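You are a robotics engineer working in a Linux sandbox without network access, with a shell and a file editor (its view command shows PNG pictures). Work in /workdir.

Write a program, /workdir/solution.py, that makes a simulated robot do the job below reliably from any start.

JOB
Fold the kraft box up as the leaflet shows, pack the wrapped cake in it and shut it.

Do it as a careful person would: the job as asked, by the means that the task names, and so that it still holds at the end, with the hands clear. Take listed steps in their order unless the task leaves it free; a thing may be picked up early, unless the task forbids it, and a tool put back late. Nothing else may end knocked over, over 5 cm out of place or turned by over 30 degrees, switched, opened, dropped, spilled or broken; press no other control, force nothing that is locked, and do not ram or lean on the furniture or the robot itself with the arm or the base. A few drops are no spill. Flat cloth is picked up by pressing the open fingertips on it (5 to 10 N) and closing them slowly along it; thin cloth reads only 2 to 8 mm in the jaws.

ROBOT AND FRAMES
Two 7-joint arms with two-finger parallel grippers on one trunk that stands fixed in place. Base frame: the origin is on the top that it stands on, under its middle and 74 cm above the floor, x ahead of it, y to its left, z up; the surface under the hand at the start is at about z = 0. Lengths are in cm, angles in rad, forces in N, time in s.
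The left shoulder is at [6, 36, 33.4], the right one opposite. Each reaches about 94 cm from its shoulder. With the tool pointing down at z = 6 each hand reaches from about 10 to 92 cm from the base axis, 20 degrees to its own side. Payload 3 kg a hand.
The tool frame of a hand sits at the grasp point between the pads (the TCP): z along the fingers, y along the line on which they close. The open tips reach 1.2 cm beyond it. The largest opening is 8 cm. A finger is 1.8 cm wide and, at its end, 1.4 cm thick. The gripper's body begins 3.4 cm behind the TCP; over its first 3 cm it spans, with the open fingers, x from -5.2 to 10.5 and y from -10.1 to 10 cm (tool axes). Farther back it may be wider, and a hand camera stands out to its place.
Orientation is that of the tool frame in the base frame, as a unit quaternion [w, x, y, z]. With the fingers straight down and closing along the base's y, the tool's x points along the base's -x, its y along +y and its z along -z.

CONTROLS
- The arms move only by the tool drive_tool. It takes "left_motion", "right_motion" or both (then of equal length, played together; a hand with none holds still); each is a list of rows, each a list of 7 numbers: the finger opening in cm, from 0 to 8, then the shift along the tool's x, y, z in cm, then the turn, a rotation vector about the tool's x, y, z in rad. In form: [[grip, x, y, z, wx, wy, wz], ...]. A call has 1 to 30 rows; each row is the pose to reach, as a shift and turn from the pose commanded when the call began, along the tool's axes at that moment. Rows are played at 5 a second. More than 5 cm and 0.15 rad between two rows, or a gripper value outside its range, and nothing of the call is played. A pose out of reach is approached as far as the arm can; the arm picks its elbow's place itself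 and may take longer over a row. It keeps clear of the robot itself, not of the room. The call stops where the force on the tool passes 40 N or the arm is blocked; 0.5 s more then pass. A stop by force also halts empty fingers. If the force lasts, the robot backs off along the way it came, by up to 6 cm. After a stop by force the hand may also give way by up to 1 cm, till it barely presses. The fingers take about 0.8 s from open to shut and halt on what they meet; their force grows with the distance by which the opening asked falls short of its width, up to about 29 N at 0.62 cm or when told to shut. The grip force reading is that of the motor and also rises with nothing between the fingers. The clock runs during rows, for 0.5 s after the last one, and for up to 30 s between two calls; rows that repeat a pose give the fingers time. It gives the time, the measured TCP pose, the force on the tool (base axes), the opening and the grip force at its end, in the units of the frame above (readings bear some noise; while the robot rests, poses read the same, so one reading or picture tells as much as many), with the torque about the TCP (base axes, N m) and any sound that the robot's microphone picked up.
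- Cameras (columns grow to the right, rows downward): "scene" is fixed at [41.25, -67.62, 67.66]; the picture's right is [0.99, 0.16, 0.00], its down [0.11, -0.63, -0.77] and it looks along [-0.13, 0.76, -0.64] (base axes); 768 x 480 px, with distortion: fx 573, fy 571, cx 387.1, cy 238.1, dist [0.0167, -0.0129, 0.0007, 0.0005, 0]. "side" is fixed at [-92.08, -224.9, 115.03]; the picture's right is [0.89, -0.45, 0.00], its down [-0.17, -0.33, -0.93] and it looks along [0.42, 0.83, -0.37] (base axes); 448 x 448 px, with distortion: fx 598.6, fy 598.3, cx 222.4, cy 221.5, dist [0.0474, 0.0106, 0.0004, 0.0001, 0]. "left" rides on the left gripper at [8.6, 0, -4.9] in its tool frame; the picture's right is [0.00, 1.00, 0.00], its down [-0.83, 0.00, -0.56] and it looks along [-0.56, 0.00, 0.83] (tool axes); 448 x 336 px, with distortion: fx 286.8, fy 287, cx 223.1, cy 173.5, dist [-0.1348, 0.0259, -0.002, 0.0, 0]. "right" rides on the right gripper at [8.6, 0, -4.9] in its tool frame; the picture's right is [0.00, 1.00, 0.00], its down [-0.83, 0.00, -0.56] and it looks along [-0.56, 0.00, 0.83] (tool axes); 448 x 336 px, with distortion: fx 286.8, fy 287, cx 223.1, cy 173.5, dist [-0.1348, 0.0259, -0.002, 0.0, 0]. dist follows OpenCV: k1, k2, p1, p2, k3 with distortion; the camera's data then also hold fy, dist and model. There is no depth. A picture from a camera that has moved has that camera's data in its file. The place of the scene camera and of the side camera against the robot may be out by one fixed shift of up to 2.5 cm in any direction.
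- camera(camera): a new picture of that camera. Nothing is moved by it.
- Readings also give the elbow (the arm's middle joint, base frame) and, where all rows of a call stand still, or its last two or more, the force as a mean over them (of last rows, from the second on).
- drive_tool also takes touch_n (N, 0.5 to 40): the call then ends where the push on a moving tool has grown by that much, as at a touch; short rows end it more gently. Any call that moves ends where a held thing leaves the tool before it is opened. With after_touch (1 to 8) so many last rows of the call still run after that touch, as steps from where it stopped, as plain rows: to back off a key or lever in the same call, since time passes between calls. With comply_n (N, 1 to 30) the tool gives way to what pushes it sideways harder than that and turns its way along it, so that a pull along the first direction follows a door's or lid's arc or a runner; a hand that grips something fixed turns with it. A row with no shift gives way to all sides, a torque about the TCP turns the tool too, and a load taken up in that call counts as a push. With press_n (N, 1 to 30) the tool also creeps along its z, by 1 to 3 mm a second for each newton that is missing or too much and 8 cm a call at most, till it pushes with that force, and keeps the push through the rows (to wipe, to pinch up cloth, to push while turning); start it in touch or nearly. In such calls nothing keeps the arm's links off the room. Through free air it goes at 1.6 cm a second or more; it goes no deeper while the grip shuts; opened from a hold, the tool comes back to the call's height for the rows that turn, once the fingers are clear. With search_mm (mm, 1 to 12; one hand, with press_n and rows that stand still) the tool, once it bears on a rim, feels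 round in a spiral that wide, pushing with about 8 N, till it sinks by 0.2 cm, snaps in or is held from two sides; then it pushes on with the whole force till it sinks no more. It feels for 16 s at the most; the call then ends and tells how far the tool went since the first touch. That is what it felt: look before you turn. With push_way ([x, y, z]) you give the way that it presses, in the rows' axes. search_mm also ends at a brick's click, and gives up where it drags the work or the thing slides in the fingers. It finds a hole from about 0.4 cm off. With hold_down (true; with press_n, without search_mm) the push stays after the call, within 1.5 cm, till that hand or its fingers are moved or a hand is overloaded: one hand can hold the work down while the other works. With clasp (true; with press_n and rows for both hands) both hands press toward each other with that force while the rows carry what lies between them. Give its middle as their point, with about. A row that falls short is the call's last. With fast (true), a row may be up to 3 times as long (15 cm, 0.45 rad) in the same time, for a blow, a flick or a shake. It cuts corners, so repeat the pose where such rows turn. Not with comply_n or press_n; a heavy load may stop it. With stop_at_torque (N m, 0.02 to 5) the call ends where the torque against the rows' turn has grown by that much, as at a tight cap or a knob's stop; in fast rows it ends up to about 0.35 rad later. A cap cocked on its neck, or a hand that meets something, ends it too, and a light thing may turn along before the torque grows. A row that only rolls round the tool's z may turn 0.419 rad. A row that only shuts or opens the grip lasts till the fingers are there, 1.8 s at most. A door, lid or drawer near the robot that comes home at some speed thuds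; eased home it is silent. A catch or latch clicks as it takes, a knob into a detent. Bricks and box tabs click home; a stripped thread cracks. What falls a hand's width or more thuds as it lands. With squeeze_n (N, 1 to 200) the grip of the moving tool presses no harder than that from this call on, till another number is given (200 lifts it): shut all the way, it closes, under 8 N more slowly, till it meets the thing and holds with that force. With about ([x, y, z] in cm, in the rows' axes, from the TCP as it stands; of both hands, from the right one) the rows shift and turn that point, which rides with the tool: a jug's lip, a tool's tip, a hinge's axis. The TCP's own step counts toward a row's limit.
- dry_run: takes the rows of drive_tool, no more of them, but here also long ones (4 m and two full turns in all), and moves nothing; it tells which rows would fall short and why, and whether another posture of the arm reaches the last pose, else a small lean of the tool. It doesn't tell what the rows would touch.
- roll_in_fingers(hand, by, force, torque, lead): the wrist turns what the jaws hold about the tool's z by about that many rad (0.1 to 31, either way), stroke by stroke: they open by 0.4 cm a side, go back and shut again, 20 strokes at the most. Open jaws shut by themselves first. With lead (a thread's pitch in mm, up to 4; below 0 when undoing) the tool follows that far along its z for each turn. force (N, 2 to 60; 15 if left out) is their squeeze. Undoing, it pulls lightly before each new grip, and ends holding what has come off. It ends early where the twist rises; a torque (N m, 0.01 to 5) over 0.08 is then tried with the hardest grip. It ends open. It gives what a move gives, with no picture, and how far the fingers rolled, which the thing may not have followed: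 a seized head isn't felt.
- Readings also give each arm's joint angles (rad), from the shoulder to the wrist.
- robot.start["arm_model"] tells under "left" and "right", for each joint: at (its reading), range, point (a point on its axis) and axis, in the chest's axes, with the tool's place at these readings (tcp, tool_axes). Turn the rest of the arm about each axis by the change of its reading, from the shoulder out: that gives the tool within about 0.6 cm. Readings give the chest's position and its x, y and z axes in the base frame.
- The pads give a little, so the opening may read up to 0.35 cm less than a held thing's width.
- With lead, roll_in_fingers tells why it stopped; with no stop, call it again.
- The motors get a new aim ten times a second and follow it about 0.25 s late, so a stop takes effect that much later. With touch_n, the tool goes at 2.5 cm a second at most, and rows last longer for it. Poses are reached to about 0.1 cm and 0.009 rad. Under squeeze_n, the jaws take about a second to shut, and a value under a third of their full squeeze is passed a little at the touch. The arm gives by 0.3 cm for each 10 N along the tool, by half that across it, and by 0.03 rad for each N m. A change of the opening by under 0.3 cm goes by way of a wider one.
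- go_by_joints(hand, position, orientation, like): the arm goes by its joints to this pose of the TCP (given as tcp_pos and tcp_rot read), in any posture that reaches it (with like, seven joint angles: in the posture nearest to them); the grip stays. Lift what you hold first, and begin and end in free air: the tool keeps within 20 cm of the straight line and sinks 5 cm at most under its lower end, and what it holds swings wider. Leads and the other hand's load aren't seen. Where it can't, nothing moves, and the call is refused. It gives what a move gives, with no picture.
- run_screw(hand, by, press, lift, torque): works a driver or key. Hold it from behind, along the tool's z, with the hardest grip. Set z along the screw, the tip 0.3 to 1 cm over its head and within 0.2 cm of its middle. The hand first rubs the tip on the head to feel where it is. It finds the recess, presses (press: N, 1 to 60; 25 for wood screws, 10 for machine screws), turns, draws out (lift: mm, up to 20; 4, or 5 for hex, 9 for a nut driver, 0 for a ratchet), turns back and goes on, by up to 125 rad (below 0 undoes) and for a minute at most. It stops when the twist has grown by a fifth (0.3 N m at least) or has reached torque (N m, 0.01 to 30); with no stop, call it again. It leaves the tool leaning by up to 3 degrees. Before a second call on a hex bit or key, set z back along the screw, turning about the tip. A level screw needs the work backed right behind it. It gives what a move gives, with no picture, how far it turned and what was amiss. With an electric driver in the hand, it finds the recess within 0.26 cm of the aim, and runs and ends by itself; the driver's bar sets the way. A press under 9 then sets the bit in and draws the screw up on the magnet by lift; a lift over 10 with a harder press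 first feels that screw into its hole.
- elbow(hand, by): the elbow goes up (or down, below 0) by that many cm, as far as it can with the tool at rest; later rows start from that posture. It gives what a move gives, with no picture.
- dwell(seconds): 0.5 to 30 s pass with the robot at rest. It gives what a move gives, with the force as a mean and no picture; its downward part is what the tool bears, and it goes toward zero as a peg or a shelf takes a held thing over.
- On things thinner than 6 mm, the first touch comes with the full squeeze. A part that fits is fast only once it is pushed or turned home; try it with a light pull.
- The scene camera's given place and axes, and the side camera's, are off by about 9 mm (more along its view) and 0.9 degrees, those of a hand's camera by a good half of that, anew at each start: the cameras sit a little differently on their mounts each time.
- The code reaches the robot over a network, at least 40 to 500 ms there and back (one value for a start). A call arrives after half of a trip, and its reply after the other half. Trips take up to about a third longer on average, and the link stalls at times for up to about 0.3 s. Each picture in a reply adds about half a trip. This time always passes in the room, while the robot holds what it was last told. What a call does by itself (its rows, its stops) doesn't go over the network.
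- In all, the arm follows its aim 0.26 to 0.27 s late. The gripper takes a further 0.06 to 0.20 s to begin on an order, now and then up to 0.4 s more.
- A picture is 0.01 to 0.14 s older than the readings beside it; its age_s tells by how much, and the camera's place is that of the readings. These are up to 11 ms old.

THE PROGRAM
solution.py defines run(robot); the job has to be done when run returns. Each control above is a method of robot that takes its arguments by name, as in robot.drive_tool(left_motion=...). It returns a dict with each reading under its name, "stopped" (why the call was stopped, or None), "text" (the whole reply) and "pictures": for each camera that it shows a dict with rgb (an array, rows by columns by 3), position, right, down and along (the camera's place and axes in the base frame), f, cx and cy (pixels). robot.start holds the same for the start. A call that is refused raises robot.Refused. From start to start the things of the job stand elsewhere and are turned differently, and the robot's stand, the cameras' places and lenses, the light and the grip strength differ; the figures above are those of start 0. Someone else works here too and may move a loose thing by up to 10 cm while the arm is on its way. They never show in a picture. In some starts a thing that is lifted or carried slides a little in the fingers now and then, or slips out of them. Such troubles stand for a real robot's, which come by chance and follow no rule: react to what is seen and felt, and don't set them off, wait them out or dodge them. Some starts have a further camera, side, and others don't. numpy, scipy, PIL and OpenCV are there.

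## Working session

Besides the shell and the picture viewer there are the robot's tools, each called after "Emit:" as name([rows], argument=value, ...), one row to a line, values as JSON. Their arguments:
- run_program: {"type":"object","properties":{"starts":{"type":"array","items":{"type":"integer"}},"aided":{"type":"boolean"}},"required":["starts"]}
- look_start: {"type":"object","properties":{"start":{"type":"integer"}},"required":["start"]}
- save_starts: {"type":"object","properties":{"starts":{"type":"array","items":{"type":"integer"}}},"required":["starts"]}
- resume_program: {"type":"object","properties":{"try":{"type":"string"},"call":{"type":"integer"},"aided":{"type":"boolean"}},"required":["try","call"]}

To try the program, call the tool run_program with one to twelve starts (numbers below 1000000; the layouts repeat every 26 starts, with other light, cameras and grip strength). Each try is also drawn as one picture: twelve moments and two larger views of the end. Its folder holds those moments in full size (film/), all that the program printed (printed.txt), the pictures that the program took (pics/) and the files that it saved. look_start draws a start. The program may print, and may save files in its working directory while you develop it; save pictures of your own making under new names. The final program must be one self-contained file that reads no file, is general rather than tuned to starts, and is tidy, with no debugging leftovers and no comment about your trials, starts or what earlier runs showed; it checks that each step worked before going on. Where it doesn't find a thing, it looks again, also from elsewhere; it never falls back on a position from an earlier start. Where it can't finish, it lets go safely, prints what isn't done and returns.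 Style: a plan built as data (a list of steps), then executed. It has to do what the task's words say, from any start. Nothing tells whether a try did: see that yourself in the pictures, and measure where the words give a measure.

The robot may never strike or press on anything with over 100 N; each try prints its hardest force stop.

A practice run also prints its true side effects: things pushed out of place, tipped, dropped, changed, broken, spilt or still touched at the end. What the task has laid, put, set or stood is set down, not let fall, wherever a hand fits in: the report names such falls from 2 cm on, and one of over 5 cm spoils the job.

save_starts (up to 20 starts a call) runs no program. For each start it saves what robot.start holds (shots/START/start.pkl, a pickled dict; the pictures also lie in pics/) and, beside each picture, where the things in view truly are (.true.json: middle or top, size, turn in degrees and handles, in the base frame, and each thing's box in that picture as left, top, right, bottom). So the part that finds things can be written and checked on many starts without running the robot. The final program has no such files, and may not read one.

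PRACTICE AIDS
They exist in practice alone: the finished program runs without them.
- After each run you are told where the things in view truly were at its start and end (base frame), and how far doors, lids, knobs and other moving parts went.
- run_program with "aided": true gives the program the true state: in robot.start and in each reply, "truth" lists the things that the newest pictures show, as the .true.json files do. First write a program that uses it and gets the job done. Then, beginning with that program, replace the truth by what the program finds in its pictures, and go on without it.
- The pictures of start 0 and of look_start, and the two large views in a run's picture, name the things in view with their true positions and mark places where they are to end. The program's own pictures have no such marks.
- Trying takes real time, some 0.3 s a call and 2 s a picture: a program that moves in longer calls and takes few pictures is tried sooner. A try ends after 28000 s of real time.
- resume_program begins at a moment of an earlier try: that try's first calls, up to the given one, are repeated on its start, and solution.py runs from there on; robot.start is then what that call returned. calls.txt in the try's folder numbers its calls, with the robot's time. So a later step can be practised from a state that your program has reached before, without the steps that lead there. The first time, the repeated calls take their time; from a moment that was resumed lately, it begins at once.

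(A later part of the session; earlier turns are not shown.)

```bash
cd /workdir && cat src/g_run.py
```

```text
# ---------------------------------------------------------------- doing the job

class Job:
    """The state of the work: the room, the box's place and creases, and what the hands hold."""

    def __init__(self, robot):
        self.rig, self.cameras = Rig(robot), {hand: Camera() for hand in SIDE}
        self.room, self.state = Room(), {}
        self.place = self.anchor = None  # where the box was seen, and where the hand that holds it takes it to be
        self.cake = None  # where the cake was seen
        self.held = self.carrying = None  # (hand, grasp) on the box, and (hand, grip) on the cake
        self.attempt, self.mishaps, self.shunned = None, (), []  # what is being tried, how it may end, what has failed
        self.random = np.random.default_rng(0)

    def world(self, way, place=None):
        return *posed(self.place if place is None else place, *way[:2]), way[2]

    def bound(self, state):
        """The creases that the hand on the box sets."""
        return while_held(state, self.held[1][0]) if self.held and self.held[1] not in PRESSES else {}

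    def angles(self, changes=()):
        state = {**self.state, **dict(changes)}
        return {**state, **self.bound(state)}

    def card(self, *changes):
        """Points on the card as it is, and as it may be."""
        points = card_points(self.state, *map(self.angles, [{}, *changes]))
        return NO_CARD if self.place is None else cKDTree(placed(self.place, points))

    def arms(self):
        return {hand: self.rig.spheres(hand) for hand in SIDE}

    def free_hands(self):
        return [hand for hand in SIDE if hand != (self.held or self.carrying or [None])[0]]

    def check_grip(self, hand, what, least=0.08):
        if self.rig.measured(hand)[2] < least:
            raise Failed(f'{what} is not between the fingers')

    # ---- free moves

    def gaps(self, hand, card, q):
        """For rows of joint angles: an arm's distance to the robot, the things, the card, the table and the other arm,
        and how far the cake is from being tipped."""
        (p, R, S), radii = forward(hand, q), RADII.copy()
        if loaded := bool(self.carrying) and self.carrying[0] == hand:
            ends, radii[:2] = [(4.5 * s, 0, CAKE_GRIP - 2.5) for s in BOTH], 3.2
        else:
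            ends, radii[:2] = [(0, s * (self.rig.aim[hand][2] / 2 + 0.7), -0.6) for s in BOTH], 1.9
        S[:, :2] = p[:, None] + np.array(ends) @ np.swapaxes(R, 1, 2)
        kinds = body_gap(S, SIDE[hand]), self.room.things_gap(S), card.query(S)[0] - 0.5, S[..., 2]
        other, level = arm_gap(S, self.rig.spheres(OTHER[hand])) - 1, 12 - 30 * loaded * (1 + R[:, 2, 2])
        return np.stack([*((d - radii)[:, :-2].min(-1) for d in kinds), other, level], -1)

    def travel(self, hand, way):
        """Bring a free hand to a waypoint in the base frame, clear of everything."""
        gaps = partial(self.gaps, hand, self.card())
        for direct in (True, False, False):
            ends = np.array([self.rig.reading(hand, 'joint angles'), posture(hand, *way[:2])[0]])
            stops = clear_way(hand, ends, gaps, self.random, direct)
            DEBUG.log('   travel', hand, len(stops) - 2, gaps(ends).round(1).tolist())
            with suppress(Refused):
                for q in [q for a, b in zip(stops, stops[1:]) for q in hops(hand, a, b)]:
                    self.rig.jump(hand, q)
                if abs(self.rig.aim[hand][2] - way[2]) > 0.01:
                    self.rig.go({hand: [way]})
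                return
        raise Blocked('the robot refuses the way for an arm')

    def park(self, *hands):
        for hand in sorted(hands, key=lambda hand: -self.rig.aim[hand][0][2]):
            way = park_way(hand)
            if norm(self.rig.measured(hand)[0] - way[0]) > 1:
                self.travel(hand, (*way[:2], self.rig.aim[hand][2]))

    # ---- looking

    def snap(self, hand):
        picture = self.rig.call('camera', camera=hand)['pictures'][hand]
        DEBUG.view(self, hand, picture)
        fingers = [finger_spheres(*self.rig.measured(h)) for h in SIDE]
        return View(self.cameras[hand], picture, np.concatenate([blockers(self.arms(), hand), *fingers]))

    def look(self, hands, points, distances=(28, 36), earlier=()):
        """Take a picture from where a hand sees most of the points, from a new side and without a long way."""
        arms, card, options = self.arms(), self.card(), []
        p, R = map(np.array, zip(*viewpoints(points.mean(0), distances)))
        for hand in hands:
            room, S, q = self.room.arm_room(hand, p, R)
            beside = arm_gap(S, arms[OTHER[hand]], RADII + SWAY) - 4 * bool(self.held)
            room = np.minimum.reduce([room, beside, (card.query(S)[0] - RADII).min(-1) - 1])
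            way = norm(q - self.rig.reading(hand, 'joint angles'), axis=1)
            for i in np.flatnonzero(room > 2):
                seen = in_sight(p[i], R[i], points, blockers({**arms, hand: S[i]}, hand)).mean()
                novel = min([norm(rotvec(view.axes.T @ R[i] @ LENS)) for view in earlier], default=0)
                far = norm(p[i] - points.mean(0))
                options.append((seen - 0.03 * way[i] - 0.004 * far + 0.25 * min(novel, 1.6) - 0.5 * (p[i, 0] < 6), hand, i))
        for _, hand, i in sorted(options, reverse=True)[:12:4]:
            with suppress(Blocked):
                self.travel(hand, (p[i], R[i], 8))
                return self.snap(hand)
        if max(distances) < 70:
            return self.look(hands, points, [distance + 14 for distance in distances], earlier)
        raise Blocked('there is no free place to look from')

    def leave_start(self):
        """Lift the hands over anything that may stand on the table, and draw them in."""
        S = np.concatenate(list(self.arms().values()))[:, :2]
        self.room = Room(np.minimum(self.room.low, S.min(0) - 6), np.maximum(self.room.high, S.max(0) + 6))
        self.rig.go({hand: [(vec(*p[:2], max(p[2], 32)), R, 8)] for hand, (p, R, _) in self.rig.aim.items()})
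        for hand in sorted(SIDE, key=lambda hand: norm(self.rig.aim[hand][0] - park_way(hand)[0])):
            self.park(hand)
        self.room = Room()

    def survey(self):
        """Look over the whole table, and find the blank, the things and the walls."""
        self.leave_start()
        patch = np.array([(x, y, 0) for x in range(-20, 21, 8) for y in range(-20, 21, 8)])
        strip = np.array([(x, y, 0) for x in range(0, 25, 2) for y in range(-64, 65, 2)])
        seen = {}
        for _ in range(3):
            DEBUG.tag = 'survey'
            for hand, s in SIDE.items():
                for centre in ((50, 14 * s, 6), (14, 62 * s, 0), (18, 14 * s, 0), (-22, 14 * s, 6)):
                    seen[centre] = self.look([hand], patch + centre, (34, 42, 52, 65), [seen[centre]] if centre in seen else [])
                self.park(hand)
                own = [view.at(view.warmth, strip) for view in seen.values() if view.camera is self.cameras[hand]]
                self.cameras[hand].table = np.nanpercentile(own, 35)
            views = list(seen.values())
            place, sure = search(views, card_pattern({}), vec(12, 0, 0), (24, 36, np.pi), (3, 3, rad(12)))
            blank = placed(place, card_pattern({})[0])
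            if sure > 0.45 and (room := map_room(views, blank)):
                self.room, self.place = room, place
                self.calibrate()
                self.room = map_room(views, blank) or room
                self.cake = self.room.things['cake'][0]
                DEBUG.room(self)
                return
        raise Failed('the blank, the tray and the leaflet were not all found')

    def calibrate(self):
        """Look at the blank from three sides with each hand, to learn how the cameras sit."""
        DEBUG.tag = 'calib'
        for _ in range(3):
            views = []
            for hand in SIDE:
                for n, distances in enumerate(((34, 42), (28, 36), (22, 28))):
                    views.append(self.look([hand], placed(self.place, card_points({})), distances, views[len(views) - n:]))
                self.park(hand)
            place = search(views[3:], card_pattern({}), self.place, (14, 14, 0.7), (2, 2, rad(8)))[0]
            self.place, agreement = calibrate(views, list(self.cameras.values()), place)
            DEBUG.judge(self, 'calib', dict(agreement=agreement))
            if agreement > 0.8:
                return
        raise Failed('the blank was not seen clearly')

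    def find_box(self, outcomes=({},), hands=None):
        """Look at the box until its model fits, and give that of the outcomes which it shows; the first is expected."""
        DEBUG.tag = 'find'
        rivals = [self.angles(outcome) for outcome in outcomes]
        points, views = placed(self.place, card_points(*rivals)), []
        for distances in ((28, 36, 48), (28, 36, 48), (42, 52), (45, 55, 65)):
            views = [*views[-1:], self.look(hands or self.free_hands(), points, distances, views)]
            fits = [fit_box(views, self.place, angles) for angles in rivals]
            if max(found['agreement'] for found in fits) < 0.8:
                fits += [fit_box(views, search(views, card_pattern(angles), self.place, (14, 14, 0.7), (2, 2, rad(8)))[0], angles)
                         for angles in rivals]
            for found in fits[::len(rivals)]:
                found['score'] += 0.04
            best = max(fits, key=lambda found: found['score'])
            DEBUG.fits(self, fits, best)
            if best['agreement'] > 0.65 and best['spread'] < 0.6:
                misses = [sum(abs(angle - angles.get(name, 0)) for name, angle in best['angles'].items()) for angles in rivals]
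                self.state.update(outcome := outcomes[np.argmin(misses)])
                self.adopt(best)
                return outcome
        raise Failed('the box was not seen clearly')

    def adopt(self, found):
        """Take over the place of a fit, and the angles of the free flaps that are yet to be grasped."""
        self.place = found['place']
        for name, angle in self.state.items():
            loose = name in ('front', 'back', 'lid', 'tuck') and name not in self.bound(self.state)
            if loose or name[0] in ('front ear', 'back ear') and angle < 65:
                self.state[name] = round(found['angles'][name])
        DEBUG.judge(self, DEBUG.tag, found)

    def approach(self, hand, way):
        """Bring a hand to a waypoint in the box frame, and make sure that the box is still where it was seen."""
        self.travel(hand, self.world(way))
        DEBUG.tag = 'glance'
        before, found = self.place, fit_box([self.snap(hand)], self.place, self.angles(), (0.5, 0.5, 0.02))
        DEBUG.fits(self, [found], found)
        if found['agreement'] > 0.7:
            return self.adopt(found)
        self.find_box(hands=[hand])
        if apart(self.place, before) > 2:
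            raise Failed('the box has been moved')
        self.travel(hand, self.world(way))

    def in_box(self, place):
        return block_gap(place * [1, 1, 0], self.place, 2 * vec(HALF_U, HALF_V, 1)) < 0

    def floor(self, place):
        """The height of what the cake would stand on at a place."""
        return CARD if self.in_box(place) else TRAY_FLOOR * (block_gap(place * [1, 1, 0], *self.room.things['tray']) < 0)

    def note_cake(self, place):
        self.cake, self.room = place, self.room.without_cake()
        if not self.in_box(place):
            self.room.things['cake'] = place, CAKE + self.floor(place) * UP

    def spot_cake(self, view, near):
        """Note where a picture shows the tray, and the cake near a place; tells whether it shows the cake."""
        tray = find_tray([view], self.room.things['tray'][0], (15, 15), 0.6)
        if tray is not None:
            self.room.things['tray'] = tray, TRAY
        guesses = near, self.room.things['tray'][0], search([view], CAKE_PATTERN, near, (24, 24, np.pi / 2), (1.5, 1.5, rad(15)))[0]
        agreement, place = max((fit_cake([view], guess, self.floor(guess)) for guess in guesses), key=lambda found: found[0])
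        DEBUG.cake(place, agreement)
        if agreement > 0.55 and 'cake' not in self.state:
            self.note_cake(place)
        return agreement > 0.55

    def find_cake(self):
        """Look for the cake where it was last, in the box, on the way between and on its tray."""
        DEBUG.tag = 'cake'
        places = self.cake, self.place + np.pi / 2 * UP, (self.cake + self.place) / 2, self.room.things['tray'][0]
        for distances, place in product(((26, 34, 45), (36, 45), (55, 65)), places):
            with suppress(Blocked):
                if self.spot_cake(self.look(self.free_hands(), placed(place, ring(8, 11, 3)), distances), place):
                    return
        raise Failed('the cake was not found')

    def tray_moved(self, places):
        """Look at the tray if a shift of it could get in the way of work at the places."""
        DEBUG.tag = 'tray'
        before = self.room.things['tray'][0]
        if block_gap(placed(places, card_points(self.state)), before, TRAY).min() < 18:
            with suppress(Blocked):
                self.spot_cake(self.look(self.free_hands(), placed(before, ring(12, 15, 0)), (36, 50, 65)), before)
        return norm((self.room.things['tray'][0] - before)[:2]) > 2

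    # ---- holding and sliding the box

    def press(self, hand, way, force, stay=True):
        self.rig.go({hand: [shifted(way, 0.7 * UP)]})
        self.rig.resync(hand)
        self.rig.play({hand: [shifted(way, -0.4 * UP)]}, step=0.2, touch_n=4)
        self.bear(hand, force, stay, 1)

    def bear(self, hand, force, stay=True, rows=8):
        down = (self.rig.aim[hand][1].T @ -UP).tolist()
        self.rig.play({hand: [self.rig.aim[hand]] * rows}, press_n=force, push_way=down, hold_down=stay)
        self.rig.resync(hand)

    def take(self, hand, grasp):
        """Press on the flat blank, or pinch a flap: softly at first, then set it upright and squeeze."""
        self.attempt = hand, grasp
        wide = 0 if grasp in PRESSES else 3 if grasp[0] == 'front' and 'cake' in self.state else 5
        first = press_way(*grasp) if grasp in PRESSES else pinch_path(self.state, grasp)[0]
        self.approach(hand, backed(first, 7, wide))
        self.held, self.anchor = (hand, grasp), self.place
        if grasp in PRESSES:
            return self.press(hand, self.world(first), 7, stay=False)
        first, *path = map(self.world, pinch_path(self.state, grasp))
        self.rig.go({hand: [shifted(first, 0, wide)]}, touch_n=12)
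        self.rig.go({hand: [first]}, squeeze_n=4)
        DEBUG.state(self, 'take1', hand)
        self.check_grip(hand, 'the flap')
        self.rig.go({hand: path}, step=1)
        self.rig.settle(hand, path[-1])
        self.rig.go({hand: path[-1:]}, squeeze_n=200)
        DEBUG.state(self, 'take3', hand)
        self.check_grip(hand, 'the flap')
< truncated lines 279-304 >
...f.place = places[-1]
            self.rig.go({hand: path}, step=0.8, press_n=7, push_way=(path[0][1].T @ -UP).tolist())
            self.rig.resync(hand)
            self.release()
            return False
        for k in range(1, len(places), 8):
            self.rig.go({hand: [self.world(way, place) for place in places[k:k + 8]]})
            self.check_grip(hand, 'the flap')
            self.place = self.anchor = places[k:k + 8][-1]
            self.rig.mend_posture(hand)
        DEBUG.state(self, 'slid')
        return True

    def arrange(self, build, choices, favoured=SIDE):
        """Slide the box to where a variant of a fold can be done, and take the hold that it needs."""
        for n in range(9):
            routes = Routes(self.room, self.place, self.state, self.held, self.shunned)
            job, worker, legs, spare = choose(routes, variants(build, self.state, *choices), 1 + n * n / 2, favoured)
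            DEBUG.log('==', worker, job['choice'], 'spare %.1f' % spare, [(g, (p[-1] * [1, 1, 57.3]).round()) for g, p in legs])
            if n == 0 and self.tray_moved(np.concatenate([self.place[None], *(places for _, places in legs)])):
                continue
            hold = (OTHER[worker], job['grasp']) if job['grasp'] else None
            legs = [(grasp, places) for grasp, places in legs if len(places) > 1]
            if legs or self.held != hold:
                arrived = all(self.slide(*grasp, places) for grasp, places in legs)
                if arrived and hold:
                    self.slide(*hold, self.place[None])
                else:
                    self.release()
                self.find_box()
            job = next(iter(variants(build, self.state, *zip(job['choice']))), None)
            here = self.place[None]
            if job and self.held == hold:
                room = self.room.fold_room(here, self.room.card_room(here, card_points(*job['states'])), job, worker, self.state)
                room = np.minimum(room, self.room.rehearse(here, job, worker, self.state))
                DEBUG.log('   room here %.1f' % room[0])
                if room[0] > max(SCANT, min(spare, 1.6) - 0.6 - 0.2 * n):
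                    if hold:
                        self.rig.mend_posture(hold[0])
                    else:
                        self.park(*SIDE)
                    return job, worker
        raise Failed('the box could not be brought to a place with room')

    # ---- the cake

    def cake_way(self, grip, place, opening):
        return shifted(self.world(cake_grip(*grip), place), self.floor(place) * UP, opening)

    def pick_cake(self, spare, hand, grip):
        DEBUG.log('pick %.1f' % spare, hand, grip, headroom(self.card(), self.cake[None]))
        if spare < SCANT or not self.in_box(self.cake) and headroom(self.card(), self.cake[None]) < 0:
            raise Failed('there is no room to pick the cake up')
        wide, lift = (6.8, 9) if self.in_box(self.cake) else (8, 3)
        self.park(OTHER[hand])
        self.travel(hand, backed(self.cake_way(grip, self.cake, wide), 7))
        DEBUG.tag = 'cake glance'
        agreement, place = fit_cake([self.snap(hand)], self.cake, self.floor(self.cake))
        DEBUG.cake(place, agreement)
        if agreement < 0.4 or apart(place, self.cake) > 2:
            raise Failed('the cake is not where it was seen')
        way = self.cake_way(grip, place, 0)
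        self.rig.go({hand: [shifted(backed(way, 4), 0, wide), shifted(way, 0, wide)]}, step=2, touch_n=12)
        self.rig.go({hand: [way]}, squeeze_n=14)
        DEBUG.state(self, 'cake', hand)
        self.check_grip(hand, 'the cake', 4)
        self.cake, self.carrying, self.room = place, (hand, grip), self.room.without_cake()
        self.rig.go({hand: [shifted(way, lift * UP)]}, step=1)
        self.check_grip(hand, 'the cake', 4)

    def set_down(self, hand, way):
        """Lower the cake till it stands, at about the height of a waypoint, and open the fingers."""
        self.check_grip(hand, 'the cake', 4)
        above = self.rig.aim[hand]
        self.rig.play({hand: [shifted(way, 2 * UP, 0)]}, step=0.5, touch_n=5)
        if self.rig.measured(hand)[0][2] > way[0][2] + 2.5:
            self.rig.go({hand: [above]})
            raise Failed('something is in the way of the cake')
        self.rig.play({hand: [shifted(way, -0.8 * UP, 0)]}, step=0.25, touch_n=4)
        self.rig.resync(hand)
        self.rig.go({hand: [shifted(self.rig.aim[hand], 0.05 * UP, way[2])]}, squeeze_n=200)
        self.carrying = None

    def put_cake(self, place):
        hand, grip = self.carrying
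        wide, lift = (6.8, 9.5) if self.in_box(place) else (8, 3.5)
        self.travel(hand, shifted(self.cake_way(grip, place, 0), lift * UP))
        self.set_down(hand, self.cake_way(grip, place, wide))
        self.note_cake(place)
        self.rig.go({hand: [backed(self.rig.aim[hand], 7)]})

    def pack(self, build, choices):
        """Bring the box and the cake into the reach of one hand, put the cake in, and see that it leaves room for the flaps."""
        def best(hands, card, slanted=False):
            return best_grip(self.room.without_cake(), card, self.cake, hands, slanted)

        def lies_well():
            u, v, _ = ((placed(self.cake, ring(*CAKE[:2] / 2, 0)) - self.place * [1, 1, 0]) @ yawed(self.place[2])).T
            return abs(u).max() < 7.2 and abs(v).max() < 5

        if not self.held:
            self.find_cake()
        if not lies_well():
            takers = [hand for hand in SIDE if best([hand], NO_CARD)[0] > 1] or [best(SIDE, NO_CARD, True)[1]]
            job, hand = self.arrange(build, choices, takers)
            self.find_cake()
            if best([hand], self.card())[0] < 1 and not self.in_box(self.cake):
                spare, first, grip = best(SIDE, self.card(), True)
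                place = resting_place(self.room.without_cake(), self.card(), self.cake, first, grip, hand)
                DEBUG.log('shift cake', first, grip, place * [1, 1, 57.3])
                self.pick_cake(spare, first, grip)
                self.put_cake(place)
                self.find_cake()
            self.pick_cake(*best([hand], self.card()))
            self.execute(job, hand)
            self.find_box()
            self.note_cake(self.place + np.pi / 2 * UP)
            self.find_cake()
        if lies_well():
            self.state['cake'] = 1

    # ---- folds

    def crease(self, build, choices):
        """Make one fold, and see that it has taken."""
        job, worker = self.arrange(build, choices)
        if self.held and self.state.get('back', 0) > 30 and all(self.state.get(('outer', s), 0) < 80 for s in BOTH):
            along = yawed(self.anchor[2]) @ EV
            self.anchor = self.anchor + along * ((self.place - self.anchor) @ along)
        self.execute(job, worker)
        self.confirm(job)

    def confirm(self, job):
        if self.held:
            self.check_grip(self.held[0], 'the flap')
        outcomes = [job['after'], {}, *(mishap for mishap in job['mishaps'] if mishap != job['after'])]
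        if self.find_box(outcomes) != job['after']:
            raise Failed('the fold has not taken')
        self.mishaps = ()

    def execute(self, job, worker, first=0):
        self.attempt, self.mishaps = (worker, job['choice']), job['mishaps']
        hands = {'work': worker, 'hold': OTHER[worker]}
        for k, (kind, paths, options) in list(enumerate(job['moves']))[first:]:
            DEBUG.mark(self, (job['choice'], worker, k))
            if kind == 'enter':
                (role, (way,)), = paths.items()
                self.approach(hands[role], way)
            else:
                places = {'work': self.place, 'hold': self.anchor if self.held else self.place}
                self.act(kind, {hands[role]: [self.world(way, places[role]) for way in path]
                                for role, path in paths.items()}, **options)
            DEBUG.state(self, kind, hands[next(iter(paths), 'work')])

    def act(self, kind, paths, seconds=0, force=0, step=4.0):
        hand, path = next(iter(paths.items()), (None, None))
        if kind == 'travel':
            self.travel(hand, path[0])
        elif kind == 'go':
            self.rig.go(paths, step=step)
        elif kind == 'carry':
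            self.rig.go(paths, touch_n=18)
            self.check_grip(hand, 'the ear')
        elif kind == 'settle':
            for way in path:
                self.rig.settle(hand, way)
        elif kind == 'catch':
            self.catch(hand, path[0], force)
        elif kind == 'press':
            self.press(hand, path[0], force)
        elif kind == 'bear':
            self.bear(hand, force, False)
        elif kind == 'lift':
            self.rig.go({hand: [shifted(self.rig.aim[hand], 2.5 * UP)] * 2})
            self.rig.resync(hand)
        elif kind == 'pinch':
            self.rig.go({hand: [shifted(path[0], 0, self.rig.aim[hand][2])]}, step=1)
            self.rig.go(paths, squeeze_n=force)
            self.check_grip(hand, 'the ear')
        elif kind == 'touch':
            self.rig.play(paths, step=0.25, touch_n=force)
        elif kind == 'set down':
            self.set_down(hand, path[0])
        elif kind == 'click':
            self.click(hand, path[0])
        elif kind == 'wait':
            self.rig.call('dwell', seconds=seconds)

    def catch(self, hand, way, force):
        """Feel along the table for the card's edge and push on it; the waypoint is where that should end."""
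        ahead, push = unit((way[0] - self.rig.aim[hand][0]) * [1, 1, 0]), 0
        while push < force - 1.5:
            if push < 2.5:
                self.rig.resync(hand)
                goal = shifted(way, ((self.rig.aim[hand][0] - way[0]) @ ahead + 0.3) * ahead)
            else:
                goal = shifted(goal, (force - push) / 20 * ahead)
            if (goal[0] - way[0]) @ ahead > 0.8 or self.rig.reading(hand, 'contact_force')[2] > 6:
                raise Failed("the card's edge was not felt")
            self.rig.go({hand: [goal] * 4})
            push = -self.rig.reading(hand, 'contact_force') @ ahead
            DEBUG.log('     catch %.2f z %.2f push %.1f fz %.1f' % ((self.rig.measured(hand)[0] - way[0]) @ ahead, self.rig.measured(hand)[0][2], push, self.rig.reading(hand, 'contact_force')[2]))
        self.place = self.place + goal[0] - way[0]

    def click(self, hand, way):
        """Squeeze a side wall together, ease the grip, and push the wall down with the palm till both tabs click.

        The ears under the wall give way only if the back wall can right itself, so the other hand yields to the lid."""
        other = OTHER[hand]
        for opening in (0.7, 0.66, 0.74, 0.68):
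            self.rig.go({hand: [way] * 4}, squeeze_n=200)
            DEBUG.state(self, 'squeezed', hand)
            self.check_grip(hand, 'the side wall', 0.4)
            self.rig.go({hand: [shifted(way, 0, opening)] * 7})
            self.rig.play({hand: [shifted(way, -1.5 * UP, opening)]}, step=0.15, touch_n=14)
            DEBUG.state(self, 'pushed', hand)
            if self.rig.clicks < 2:
                self.bear(hand, 22, False)
                DEBUG.state(self, 'borne', hand)
            for _ in range(3):
                pull = self.rig.reading(other, 'contact_force') * [1, 1, 0]
                DEBUG.log('     pull', (yawed(self.place[2]).T @ pull).round(1), 'grip', self.rig.reading(hand, 'grip_force'))
                if self.rig.clicks < 2 and norm(pull) > 1.5:
                    self.rig.go({other: [shifted(self.rig.aim[other], 0.25 * unit(pull))] * 4})
                    DEBUG.state(self, 'yielded', hand)
            self.rig.go({hand: [shifted(self.rig.aim[hand], 1.0 * UP)] * 2})
            self.rig.resync(hand)
            if self.rig.clicks >= 2:
                self.rig.clicks = 0
                return
        raise Failed('the tabs did not click')

    def withdraw(self, hand):
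        """Loosen the fingers and draw a hand off the card: backward, and upward where that is not enough."""
        card = self.card(*self.mishaps)
        for lift in (0, 6, 0, 6):
            self.rig.resync(hand)
            way = shifted(self.rig.measured(hand), 0.5 * UP)
            if way[0][2] > 7.5 and card.query(way[0])[0] > 4.5:
                return
            loose = shifted(way, 0, np.clip(way[2] + 1.2, 2.5, 8))
            self.rig.play({hand: [way, loose, loose, loose, backed(shifted(loose, lift * UP), 6 - lift)]}, squeeze_n=200)

    def let_go(self):
        """Put down or let go of whatever is held, and draw the hands back."""
        if self.carrying:
            self.rig.call('dwell', seconds=1)
            p, _, opening = self.rig.measured(self.carrying[0])
            if opening > 4:
                self.put_cake(self.cake)
            else:
                self.note_cake(vec(*p[:2], 0))
            self.carrying = None
        for hand in self.free_hands():
            self.withdraw(hand)
        self.release()

    def perform(self, build, *choices):
        """Do a step of the plan as often as it is needed; where it fails, let go, look, and try it another way."""
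        trouble, self.shunned = None, []
        for _ in range(11):
            try:
                if trouble:
                    self.let_go()
                    self.find_box([{}, *self.mishaps])
                trouble, self.attempt, self.mishaps = None, None, ()
                if not variants(build, self.state, *choices):
                    return
                DEBUG.mark(self)
                DEBUG.log('CK', DEBUG.n, build.__name__, self.state)
                (self.pack if build is lower_cake else self.crease)(build, choices)
            except Failed as failure:
                DEBUG.failed(self, failure)
                trouble = failure
                self.shunned.append(self.attempt)
        raise trouble or Failed('it does not stay so')


TUCK_HOLDS = PINCHES['tuck']
PLAN = [
    ('lift the tuck flap and the front wall', lift_flap, ('tuck', 'front'), (0, 0.5, -0.5, 1, -1), BOTH, STAYS),
    ('raise the front and back walls', raise_walls, TUCK_HOLDS, (-3.5, 3.5), BOTH),
    ('turn the four ears in', turn_ear, TUCK_HOLDS, ('front', 'back'), BOTH, BOTH),
    ('roll the side walls over the ears', roll_side, TUCK_HOLDS, BOTH, BOTH),
    ('pack the cake', lower_cake, BOTH),
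    ("fold the lid's wings", fold_wing, TUCK_HOLDS, BOTH, BOTH),
    ('shut the lid', shut_lid, BOTH)]


def run(robot):
    job, steps = Job(robot), list(PLAN)
    try:
        job.survey()
        while steps:
            job.perform(*steps[0][1:])
            del steps[0]
    except Failed as trouble:
        print(f'Stopped, as {trouble}. Not done: {"; ".join(step[0] for step in steps)}.')
    for last in (job.let_go, partial(job.park, 'left'), partial(job.park, 'right')):
        try:
            last()
        except Failed as trouble:
            print(f'A hand is not drawn back, as {trouble}.')
```

```bash
cd /workdir && sed -n 276,306p src/g_run.py; cat src/f_see.py
```

```text
        self.rig.go({hand: path[-1:]}, squeeze_n=200)
        DEBUG.state(self, 'take3', hand)
        self.check_grip(hand, 'the flap')

    def release(self):
        """Lean a pinched flap back to where it rests, and draw the hand off."""
        if self.held:
            (hand, grasp), self.held = self.held, None
            if grasp not in PRESSES:
                path = [self.world(way, self.anchor) for way in pinch_path(self.state, grasp)[:0:-1]]
                self.rig.go({hand: path + [shifted(path[-1], 0, 2 if 'cake' in self.state else 4)] * 3}, squeeze_n=200)
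            self.rig.go({hand: [backed(self.rig.aim[hand], 7)]})

    def slide(self, hand, grasp, places):
        """Take the box if it is not held like that yet, and lead it through the places."""
        if self.held and self.held != (hand, grasp):
            self.release()
            self.find_box()
            if apart(self.place, places[0]) > 4:
                return False
        if not self.held or len(places) > 1:
            self.park(OTHER[hand])
        if not self.held:
            self.take(hand, grasp)
        way = grasp_way(self.state, grasp)
        if grasp in PRESSES and len(places) > 1:
            way = shifted(way, (self.rig.aim[hand][0][2] - way[0][2]) * UP)
            path = [self.world(way, self.anchor + 1.15 * (place - places[0])) for place in places[1:]]
            self.place = places[-1]
            self.rig.go({hand: path}, step=0.8, press_n=7, push_way=(path[0][1].T @ -UP).tolist())
            self.rig.resync(hand)


# ---------------------------------------------------------------- where to look from

LENS_AT, LENS = vec(8.6, 0, -4.9), np.c_[vec(0, 1, 0), vec(-0.829, 0, -0.559), vec(-0.559, 0, 0.829)]
BODY = np.array(
    [(x, 0, z, 5.6) for x in (0, -7) for z in (3, 8)] + [(-0.4 * (z - 8), 0, z, 3.2) for z in range(12, 90, 4)]
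    + [(x, 36 * s, z, 9.8) for s in BOTH for x in (-1, 6) for z in (3, 9)]
    + [(6, 36 * s, z, 8.5) for s in BOTH for z in (17, 25, 33)])


def hidden(eye, points, spheres):
    """Which points lie behind any of the spheres (x, y, z, radius) as seen from the eye."""
    rays, centres = points - eye, spheres[:, :3] - eye
    nearest = unit(rays) @ centres.T
    along = np.clip(nearest, 0, norm(rays, axis=-1, keepdims=True))
    return (dot(centres, centres).T - 2 * along * nearest + along ** 2 < spheres[:, 3] ** 2).any(-1)


def blockers(arms, hand):
    """The spheres of the robot that may come into the view of a hand's camera."""
    spheres = [np.c_[S, RADII][len(HAND) + 2 if name == hand else 0:] for name, S in arms.items()]
    return np.concatenate([BODY, *spheres])


def finger_spheres(p, R, opening):
    joints = np.array([(0, s * (opening / 2 + y), z) for s in BOTH for y, z in ((0.7, 0.4), (0.9, -0.7), (1.4, -1.9), (1.9, -3.2))])
    return np.c_[p + joints @ R.T, np.full(len(joints), 1.35)]


def viewpoints(target, distances):
    """Tool poses that aim a hand's camera at a target from above."""
    for yaw, tilt, distance in product(range(0, 360, 20), (-20, 0, 17, 32), distances):
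        R = yawed(rad(yaw)) @ tool(-UP, EU) @ turn(rad(tilt) * EV)
        yield target - R @ (LENS_AT + distance * LENS @ vec(0, -0.1, 1)), R


def in_sight(p, R, points, spheres):
    """Which points a hand's camera sees from a tool pose."""
    eye = p + R @ LENS_AT
    x, y, z = ((points - eye) @ R @ LENS).T
    return (abs(x) < 0.8 * z) & (y > -0.6 * z) & (y < 0.35 * z) & ~hidden(eye, points, spheres)


# ---------------------------------------------------------------- finding things in pictures

CANVAS = 500, 380
MIDDLE = (vec(*CANVAS) - 1) / 2
CARD_WARMTH = 0.19


class Camera:
    """What is learnt about a hand's camera: how it sits on its mount, and how warm the table looks to it."""

    def __init__(self):
        self.mount, self.table = np.zeros(6), 0.0


class View:
    """A picture without distortion, as warmth (red against green), which shadows hardly change; the robot is blanked out."""

    def __init__(self, camera, picture, spheres):
        self.camera, self.f, self.eye = camera, picture['f'], vec(*picture['position'])
        self.axes = np.array([picture[name] for name in ('right', 'down', 'along')], float).T
        lens = np.array([[self.f, 0, picture['cx']], [0, picture['fy'], picture['cy']], [0, 0, 1]])
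        ideal = np.array([[self.f, 0, MIDDLE[0]], [0, self.f, MIDDLE[1]], [0, 0, 1]])
        maps = cv2.initUndistortRectifyMap(lens, vec(*picture['dist']), None, ideal, CANVAS, cv2.CV_32FC1)
        rgb = cv2.GaussianBlur(np.asarray(picture['rgb'], np.float32), (0, 0), 0.7)
        logs = np.log(cv2.remap(rgb, *maps, cv2.INTER_LINEAR, borderValue=(np.nan,) * 3) + 6)
        pixels = np.stack(np.meshgrid(*(np.arange(1.5, n, 4) for n in CANVAS)), -1)
        rays = np.dstack([(pixels - MIDDLE) / self.f, np.ones(pixels.shape[:2])]) @ self.axes.T
        ground = self.eye + rays * self.eye[2] / np.maximum(-rays[..., 2:], 0.1)
        covered = hidden(self.eye, ground.reshape(-1, 3), spheres).reshape(pixels.shape[:2])
        logs[covered.repeat(4, 0).repeat(4, 1)] = np.nan
        self.warmth = logs[..., 0] - logs[..., 1]

    def shade(self, level=0.0, gain=1.0, limit=np.inf):
        """Warmth above a level, on a scale with the table at 0, card at 1, the cake near 3 and the tray near -4."""
        return np.clip(gain * ((self.warmth - self.camera.table) / CARD_WARMTH - level), -limit, limit)

    def pixels(self, points):
        mount = self.camera.mount
        X = (points - self.eye - self.axes @ mount[:3]) @ (self.axes @ turn(mount[3:]))
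        return self.f * X[..., :2] / np.maximum(X[..., 2:], 0.5) + MIDDLE

    def at(self, image, points):
        return sample(image, self.pixels(points), 0)


def sample(image, pixels, order=1):
    return ndimage.map_coordinates(image, [pixels[..., 1], pixels[..., 0]], order=order, cval=np.nan)


def filled(outlines):
    mask = np.zeros(CANVAS[::-1], np.float32)
    for outline in outlines:
        cv2.fillPoly(mask, [np.int32(np.clip(outline, -2e4, 2e4) * 8)], 1, shift=3)
    return mask


def search(views, pattern, centre, spans, steps):
    """The place near centre at which a pattern (points, weights, level, gain) scores best, and that score per sighting."""
    points, weights, level, gain = pattern
    images, steps = [view.shade(level, gain, 1) for view in views], vec(*steps)
    ticks = [np.arange(-(span // step), span // step + 1) * step for span, step in zip(spans, steps)]
    places = centre + np.stack(np.meshgrid(*ticks), -1).reshape(-1, 3)
    for level in range(1, 6):
        P = placed(places, points)
        scores = sum(np.nan_to_num(view.at(values, P)) @ weights for view, values in zip(views, images))
        best = places[np.argsort(-scores)[:240 // level ** 2]]
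        places = (best[:, None] + np.array(list(product((-1, 0, 1), repeat=3))) * steps / 2 ** level).reshape(-1, 3)
    centre = best[0]
    seen = sum(np.isfinite(view.at(values, placed(centre, points))) @ abs(weights) for view, values in zip(views, images))
    return centre, scores.max() / (seen + 0.2 * abs(weights).sum())


def edge_weights(polygons):
    """A matrix that turns the corners of polygons into points along their edges, and where each polygon's points end."""
    blocks = []
    for corners in polygons:
        own = np.eye(len(corners))
        counts = np.ceil(norm(np.roll(corners, -1, 0) - corners, axis=1) / 0.7).astype(int)
        blocks.append(np.concatenate([np.linspace(a, b, n, endpoint=False) for a, b, n in zip(own, np.roll(own, -1, 0), counts)]))
    return block_diag(*blocks), np.cumsum([len(block) for block in blocks])[:-1]


def outline_errors(view, image, pixels, ends, reach):
    """The points on a shape's outline, their outward normals, and how far out the picture's edge lies (nan: none found)."""
    outlines = np.split(pixels, ends)
    normals = unit(np.concatenate([np.roll(o, -1, 0) - o for o in outlines])) @ [[0, 1], [-1, 0]]
    mask = filled(outlines)
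    side = sample(mask, pixels - 2.5 * normals, 0) - sample(mask, pixels + 2.5 * normals, 0)
    chosen = np.flatnonzero((abs(side) > 0.5) & np.isfinite(sample(image, pixels)))
    normals = normals[chosen] * side[chosen, None]
    profile = sample(image, pixels[chosen, None] + np.arange(-reach - 3.5, reach + 4)[:, None] * normals[:, None])
    drops = profile[:, :-1] - profile[:, 1:]
    windows = np.nan_to_num(np.lib.stride_tricks.sliding_window_view(drops, 7, 1), nan=-9)
    offsets = np.arange(-reach, reach + 1)
    heights = windows @ vec(0.4, 0.8, 1, 1, 1, 0.8, 0.4)
    best = (np.minimum(heights, 0.9) * (1 - 0.5 * abs(offsets) / reach) + 0.1 * windows[..., 3]).argmax(1)
    rows = np.arange(len(chosen))
    mass = np.maximum(windows[rows, best], 0) ** 2
    errors = offsets[best] + mass @ np.arange(-3, 4) / (mass.sum(1) + 1e-9)
    return chosen, normals, np.where(heights[rows, best] > 0.3, errors, np.nan)


def fit(views, shape, guess, doubt, level=0, sign=1, reaches=(24, 16, 10, 7, 5, 4, 4)):
    """Fit the outline of the polygons shape(x) to the edges of something warm (or cold, by sign).

    Gives x, how uncertain it is, and the share of the outline in view that lies on such an edge."""
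    weights, ends = edge_weights(shape(guess))
    images = [view.shade(level, sign, 1.3) for view in views]

    def project(x):
        points = weights @ np.concatenate(shape(x))
        return [view.pixels(points) for view in views]

    x = guess
    for reach in reaches:
        nudged = [project(x + 0.01 * step) for step in np.diag(doubt)]
        slopes, errors = [], []
        for k, pixels in enumerate(project(x)):
            chosen, normals, found = outline_errors(views[k], images[k], pixels, ends, reach)
            slopes.append(np.array([((moved[k] - pixels)[chosen] * normals).sum(1) for moved in nudged]).T / 0.01)
            errors.append(found)
        slopes, errors = np.concatenate(slopes), np.concatenate(errors)
        J, e, step = slopes[np.isfinite(errors)], errors[np.isfinite(errors)], np.zeros(len(x))
        for _ in range(5):
            trust = 0.1 / (1 + ((e - J @ step) / (0.3 * reach)) ** 2) ** 2 / max(1, reach / 7) ** 2
            spread = np.linalg.inv(J.T @ (trust[:, None] * J) + np.eye(len(x)))
            step = spread @ (J.T @ (trust * e) + (guess - x) / doubt)
        x = x + doubt * step
    shape(x)
    return x, doubt * np.sqrt(np.diag(spread)), (abs(e - J @ step) < 2.5).sum() / (len(errors) + 5)


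def block(size, place):
    """The faces of a block at place (x, y, yaw, height of its underside)."""
    low, high = (np.c_[rect(-size[0] / 2, size[0] / 2, -size[1] / 2, size[1] / 2), np.full(4, place[3] + z)] for z in (0, size[2]))
    return [placed(place[:3], face) for face in (high, *(np.array([low[i - 1], low[i], high[i], high[i - 1]]) for i in range(4)))]


def pattern(inside, outside, level, gain):
    """Points that should lie above a level of warmth, and points that should not."""
    return np.array([*inside, *outside]), np.r_[np.ones(len(inside)), np.full(len(outside), -len(inside) / max(len(outside), 1))], level, gain


def ring(u, v, z):
    return np.pad(around(rect(-u, u, -v, v), 3), ((0, 0), (0, 1)), constant_values=z)


def on_leaflet(us, heights):
    return [(u, 13.9 * h - LEAFLET[1] / 2, h * LEAFLET[2]) for u in us for h in heights]


def card_pattern(angles):
    points = np.concatenate([c.mean(0) + k * (around(c, 2) - c.mean(0)) for c in folded(angles).values() for k in (0.85, 0.4)])
    return pattern(points[np.unique(np.round(points / 3.5), axis=0, return_index=True)[1]], [], 0.62, 5)


TRAY_PATTERN = pattern(ring(5.6, 8.6, 0.9), ring(8, 11, 0), -1.5, -1)
CAKE_PATTERN = pattern([(u, v, 4.8) for u in (-1.8, 0, 1.8) for v in (-5.3, -3.3, 3.3, 5.3)],
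                       [*ring(4.5, 8, 4), *((u, v, 4.8) for u in (-1.8, 0, 1.8) for v in (-1, 1))], 1.5, 1)
LEAFLET_PATTERN = pattern(
    on_leaflet((-15, -12, -1.5, 1.5, 12, 15), (0.13, 0.23, 0.42, 0.5, 0.73, 0.77)),
    on_leaflet((-20, -6.8, 6.8, 20), (0.18, 0.46, 0.8)) + on_leaflet((-13.5, 0, 13.5), (0.02, 0.32, 0.62, 0.94)), 0.45, 2)


def fit_box(views, place, angles, doubt=(1.5, 1.5, 0.07)):
    """Fit the box's place and creases; the score grows with the card that the outline covers and the edges that agree."""
    names = list(PANELS)[1:]
    loose = [10 if name in angles and name[0] not in ('outer', 'top', 'inner') else 2 for name in names]

    def shape(x):
        return [placed(x[:3], corners) for corners in folded(dict(zip(names, x[3:]))).values()]

    x, spread, agreement = fit(views, shape, np.r_[place, [angles.get(name, 0) for name in names]], np.r_[doubt, loose])
    covered = sum(np.nansum(view.shade(0.62, 5, 1) * filled([view.pixels(around(c, 1)) for c in shape(x)])) for view in views)
    return dict(score=covered / 1e4 + agreement, agreement=agreement, place=x[:3], spread=spread[:3] @ [1, 1, 12],
                angles=dict(zip(names, x[3:])))


def calibrate(views, cameras, place):
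    """Fit the flat blank's place together with the cameras' seats on their mounts."""
    def shape(x):
        for camera, mount in zip(cameras, x[3:].reshape(-1, 6)):
            camera.mount = mount
        return [placed(x[:3], corners) for corners in folded({}).values()]

    seats = np.tile(np.repeat([0.4, 0.007], 3), len(cameras))
    x, _, agreement = fit(views, shape, np.r_[place, 0 * seats], np.r_[2, 2, 0.1, seats])
    return x[:3], agreement


def find_tray(views, centre, spans, least):
    """The tray's place, or None if it is not in view."""
    place, sure = search(views, TRAY_PATTERN, centre, (*spans, np.pi / 2), (2.5, 2.5, rad(18)))
    DEBUG.log('    tray %.2f' % sure, (place * [1, 1, 57.3]).round(1))
    if sure > least:
        return fit(views, partial(block, TRAY), np.r_[place, 0], vec(1.5, 1.5, 0.15, 0.1), 0, -1)[0][:3]


def fit_cake(views, place, floor):
    """How well the brown top of the cake, on both sides of its label, fits near a place; and where."""
    def shape(x):
        return [placed(x[:3], np.c_[rect(-2.68, 2.68, s * 1.92, s * 6.15), np.full(4, x[3])]) for s in BOTH]

    x, _, agreement = fit(views, shape, np.r_[place, floor + CAKE[2]], vec(1.5, 1.5, 0.15, 0.1), 1.5)
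    return agreement, x[:3]


def map_room(views, card):
    """The room as the pictures show it, or None where a thing is missing; card: points of the blank."""
    leaflet, sure = search(views, LEAFLET_PATTERN, vec(10, 0, 0), (60, 48, np.pi), (3, 3, rad(10)))
    tray = find_tray(views, vec(15, 0, 0), (33, 84), 0.45)
    DEBUG.log('   map_room leaflet %.2f' % sure)
    if sure < 0.25 or tray is None:
        return None
    xs, ys, behind = np.arange(-60, 81.0), np.arange(-110, 111.0), np.sign(leaflet[0])
    ground = np.dstack([*np.meshgrid(xs, ys, indexing='ij'), np.zeros((len(xs), len(ys)))])
    shades = np.array([view.at(view.shade(), ground) for view in views])
    plain = np.where(abs(shades - 0.2) < 0.55, shades, np.nan)
    rise = np.convolve(median(plain[:, :, 45:-45].swapaxes(0, 1)), behind * vec(-1, -1, -1, 0, 1, 1, 1), 'same')
    front = xs[np.argmax(np.where((behind * xs < -2) & (behind * xs > -45), rise, -9))]
    back = behind * (behind * placed(leaflet, ring(*LEAFLET[:2] / 2, 0))[:, 0]).max()
    strip = (xs > min(front, back) + 2) & (xs < max(front, back))
    wall = median(shades[:, strip].transpose(2, 0, 1)) < -0.25
    left, right = (min(abs(ys[wall & (s * ys > 60)]), default=110) - 2 for s in BOTH)
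    things = {'leaflet': (leaflet, LEAFLET), 'tray': (tray, TRAY), 'cake': (tray, CAKE + TRAY_FLOOR * UP)}
    odd = strip[:, None] & (abs(ys) < np.where(ys > 0, left, right)) & (np.fmin.reduce(shades) > 0.6) & (cKDTree(card).query(ground)[0] > 5)
    odd &= (block_gap(ground, tray, TRAY) > 2) & (block_gap(ground, leaflet, LEAFLET) > 4)
    odd = ndimage.binary_dilation(ndimage.binary_opening(odd, iterations=2), np.ones((5, 5)))
    for k, (rows, columns) in enumerate(ndimage.find_objects(ndimage.label(odd)[0])):
        x, y = xs[rows], ys[columns]
        things[k] = vec(x.mean(), y.mean(), 0), vec(len(x) - 2, len(y) - 2, 2.5)
    low, high = sorted([back, -85 * behind])
    return Room((low, -right), (high, left), sorted([front, back]), things)


def median(rows):
    """The median of what is known in each row; 0 where nothing is."""
    return np.array([np.median(known) if len(known := row[np.isfinite(row)]) else 0 for row in rows])
```

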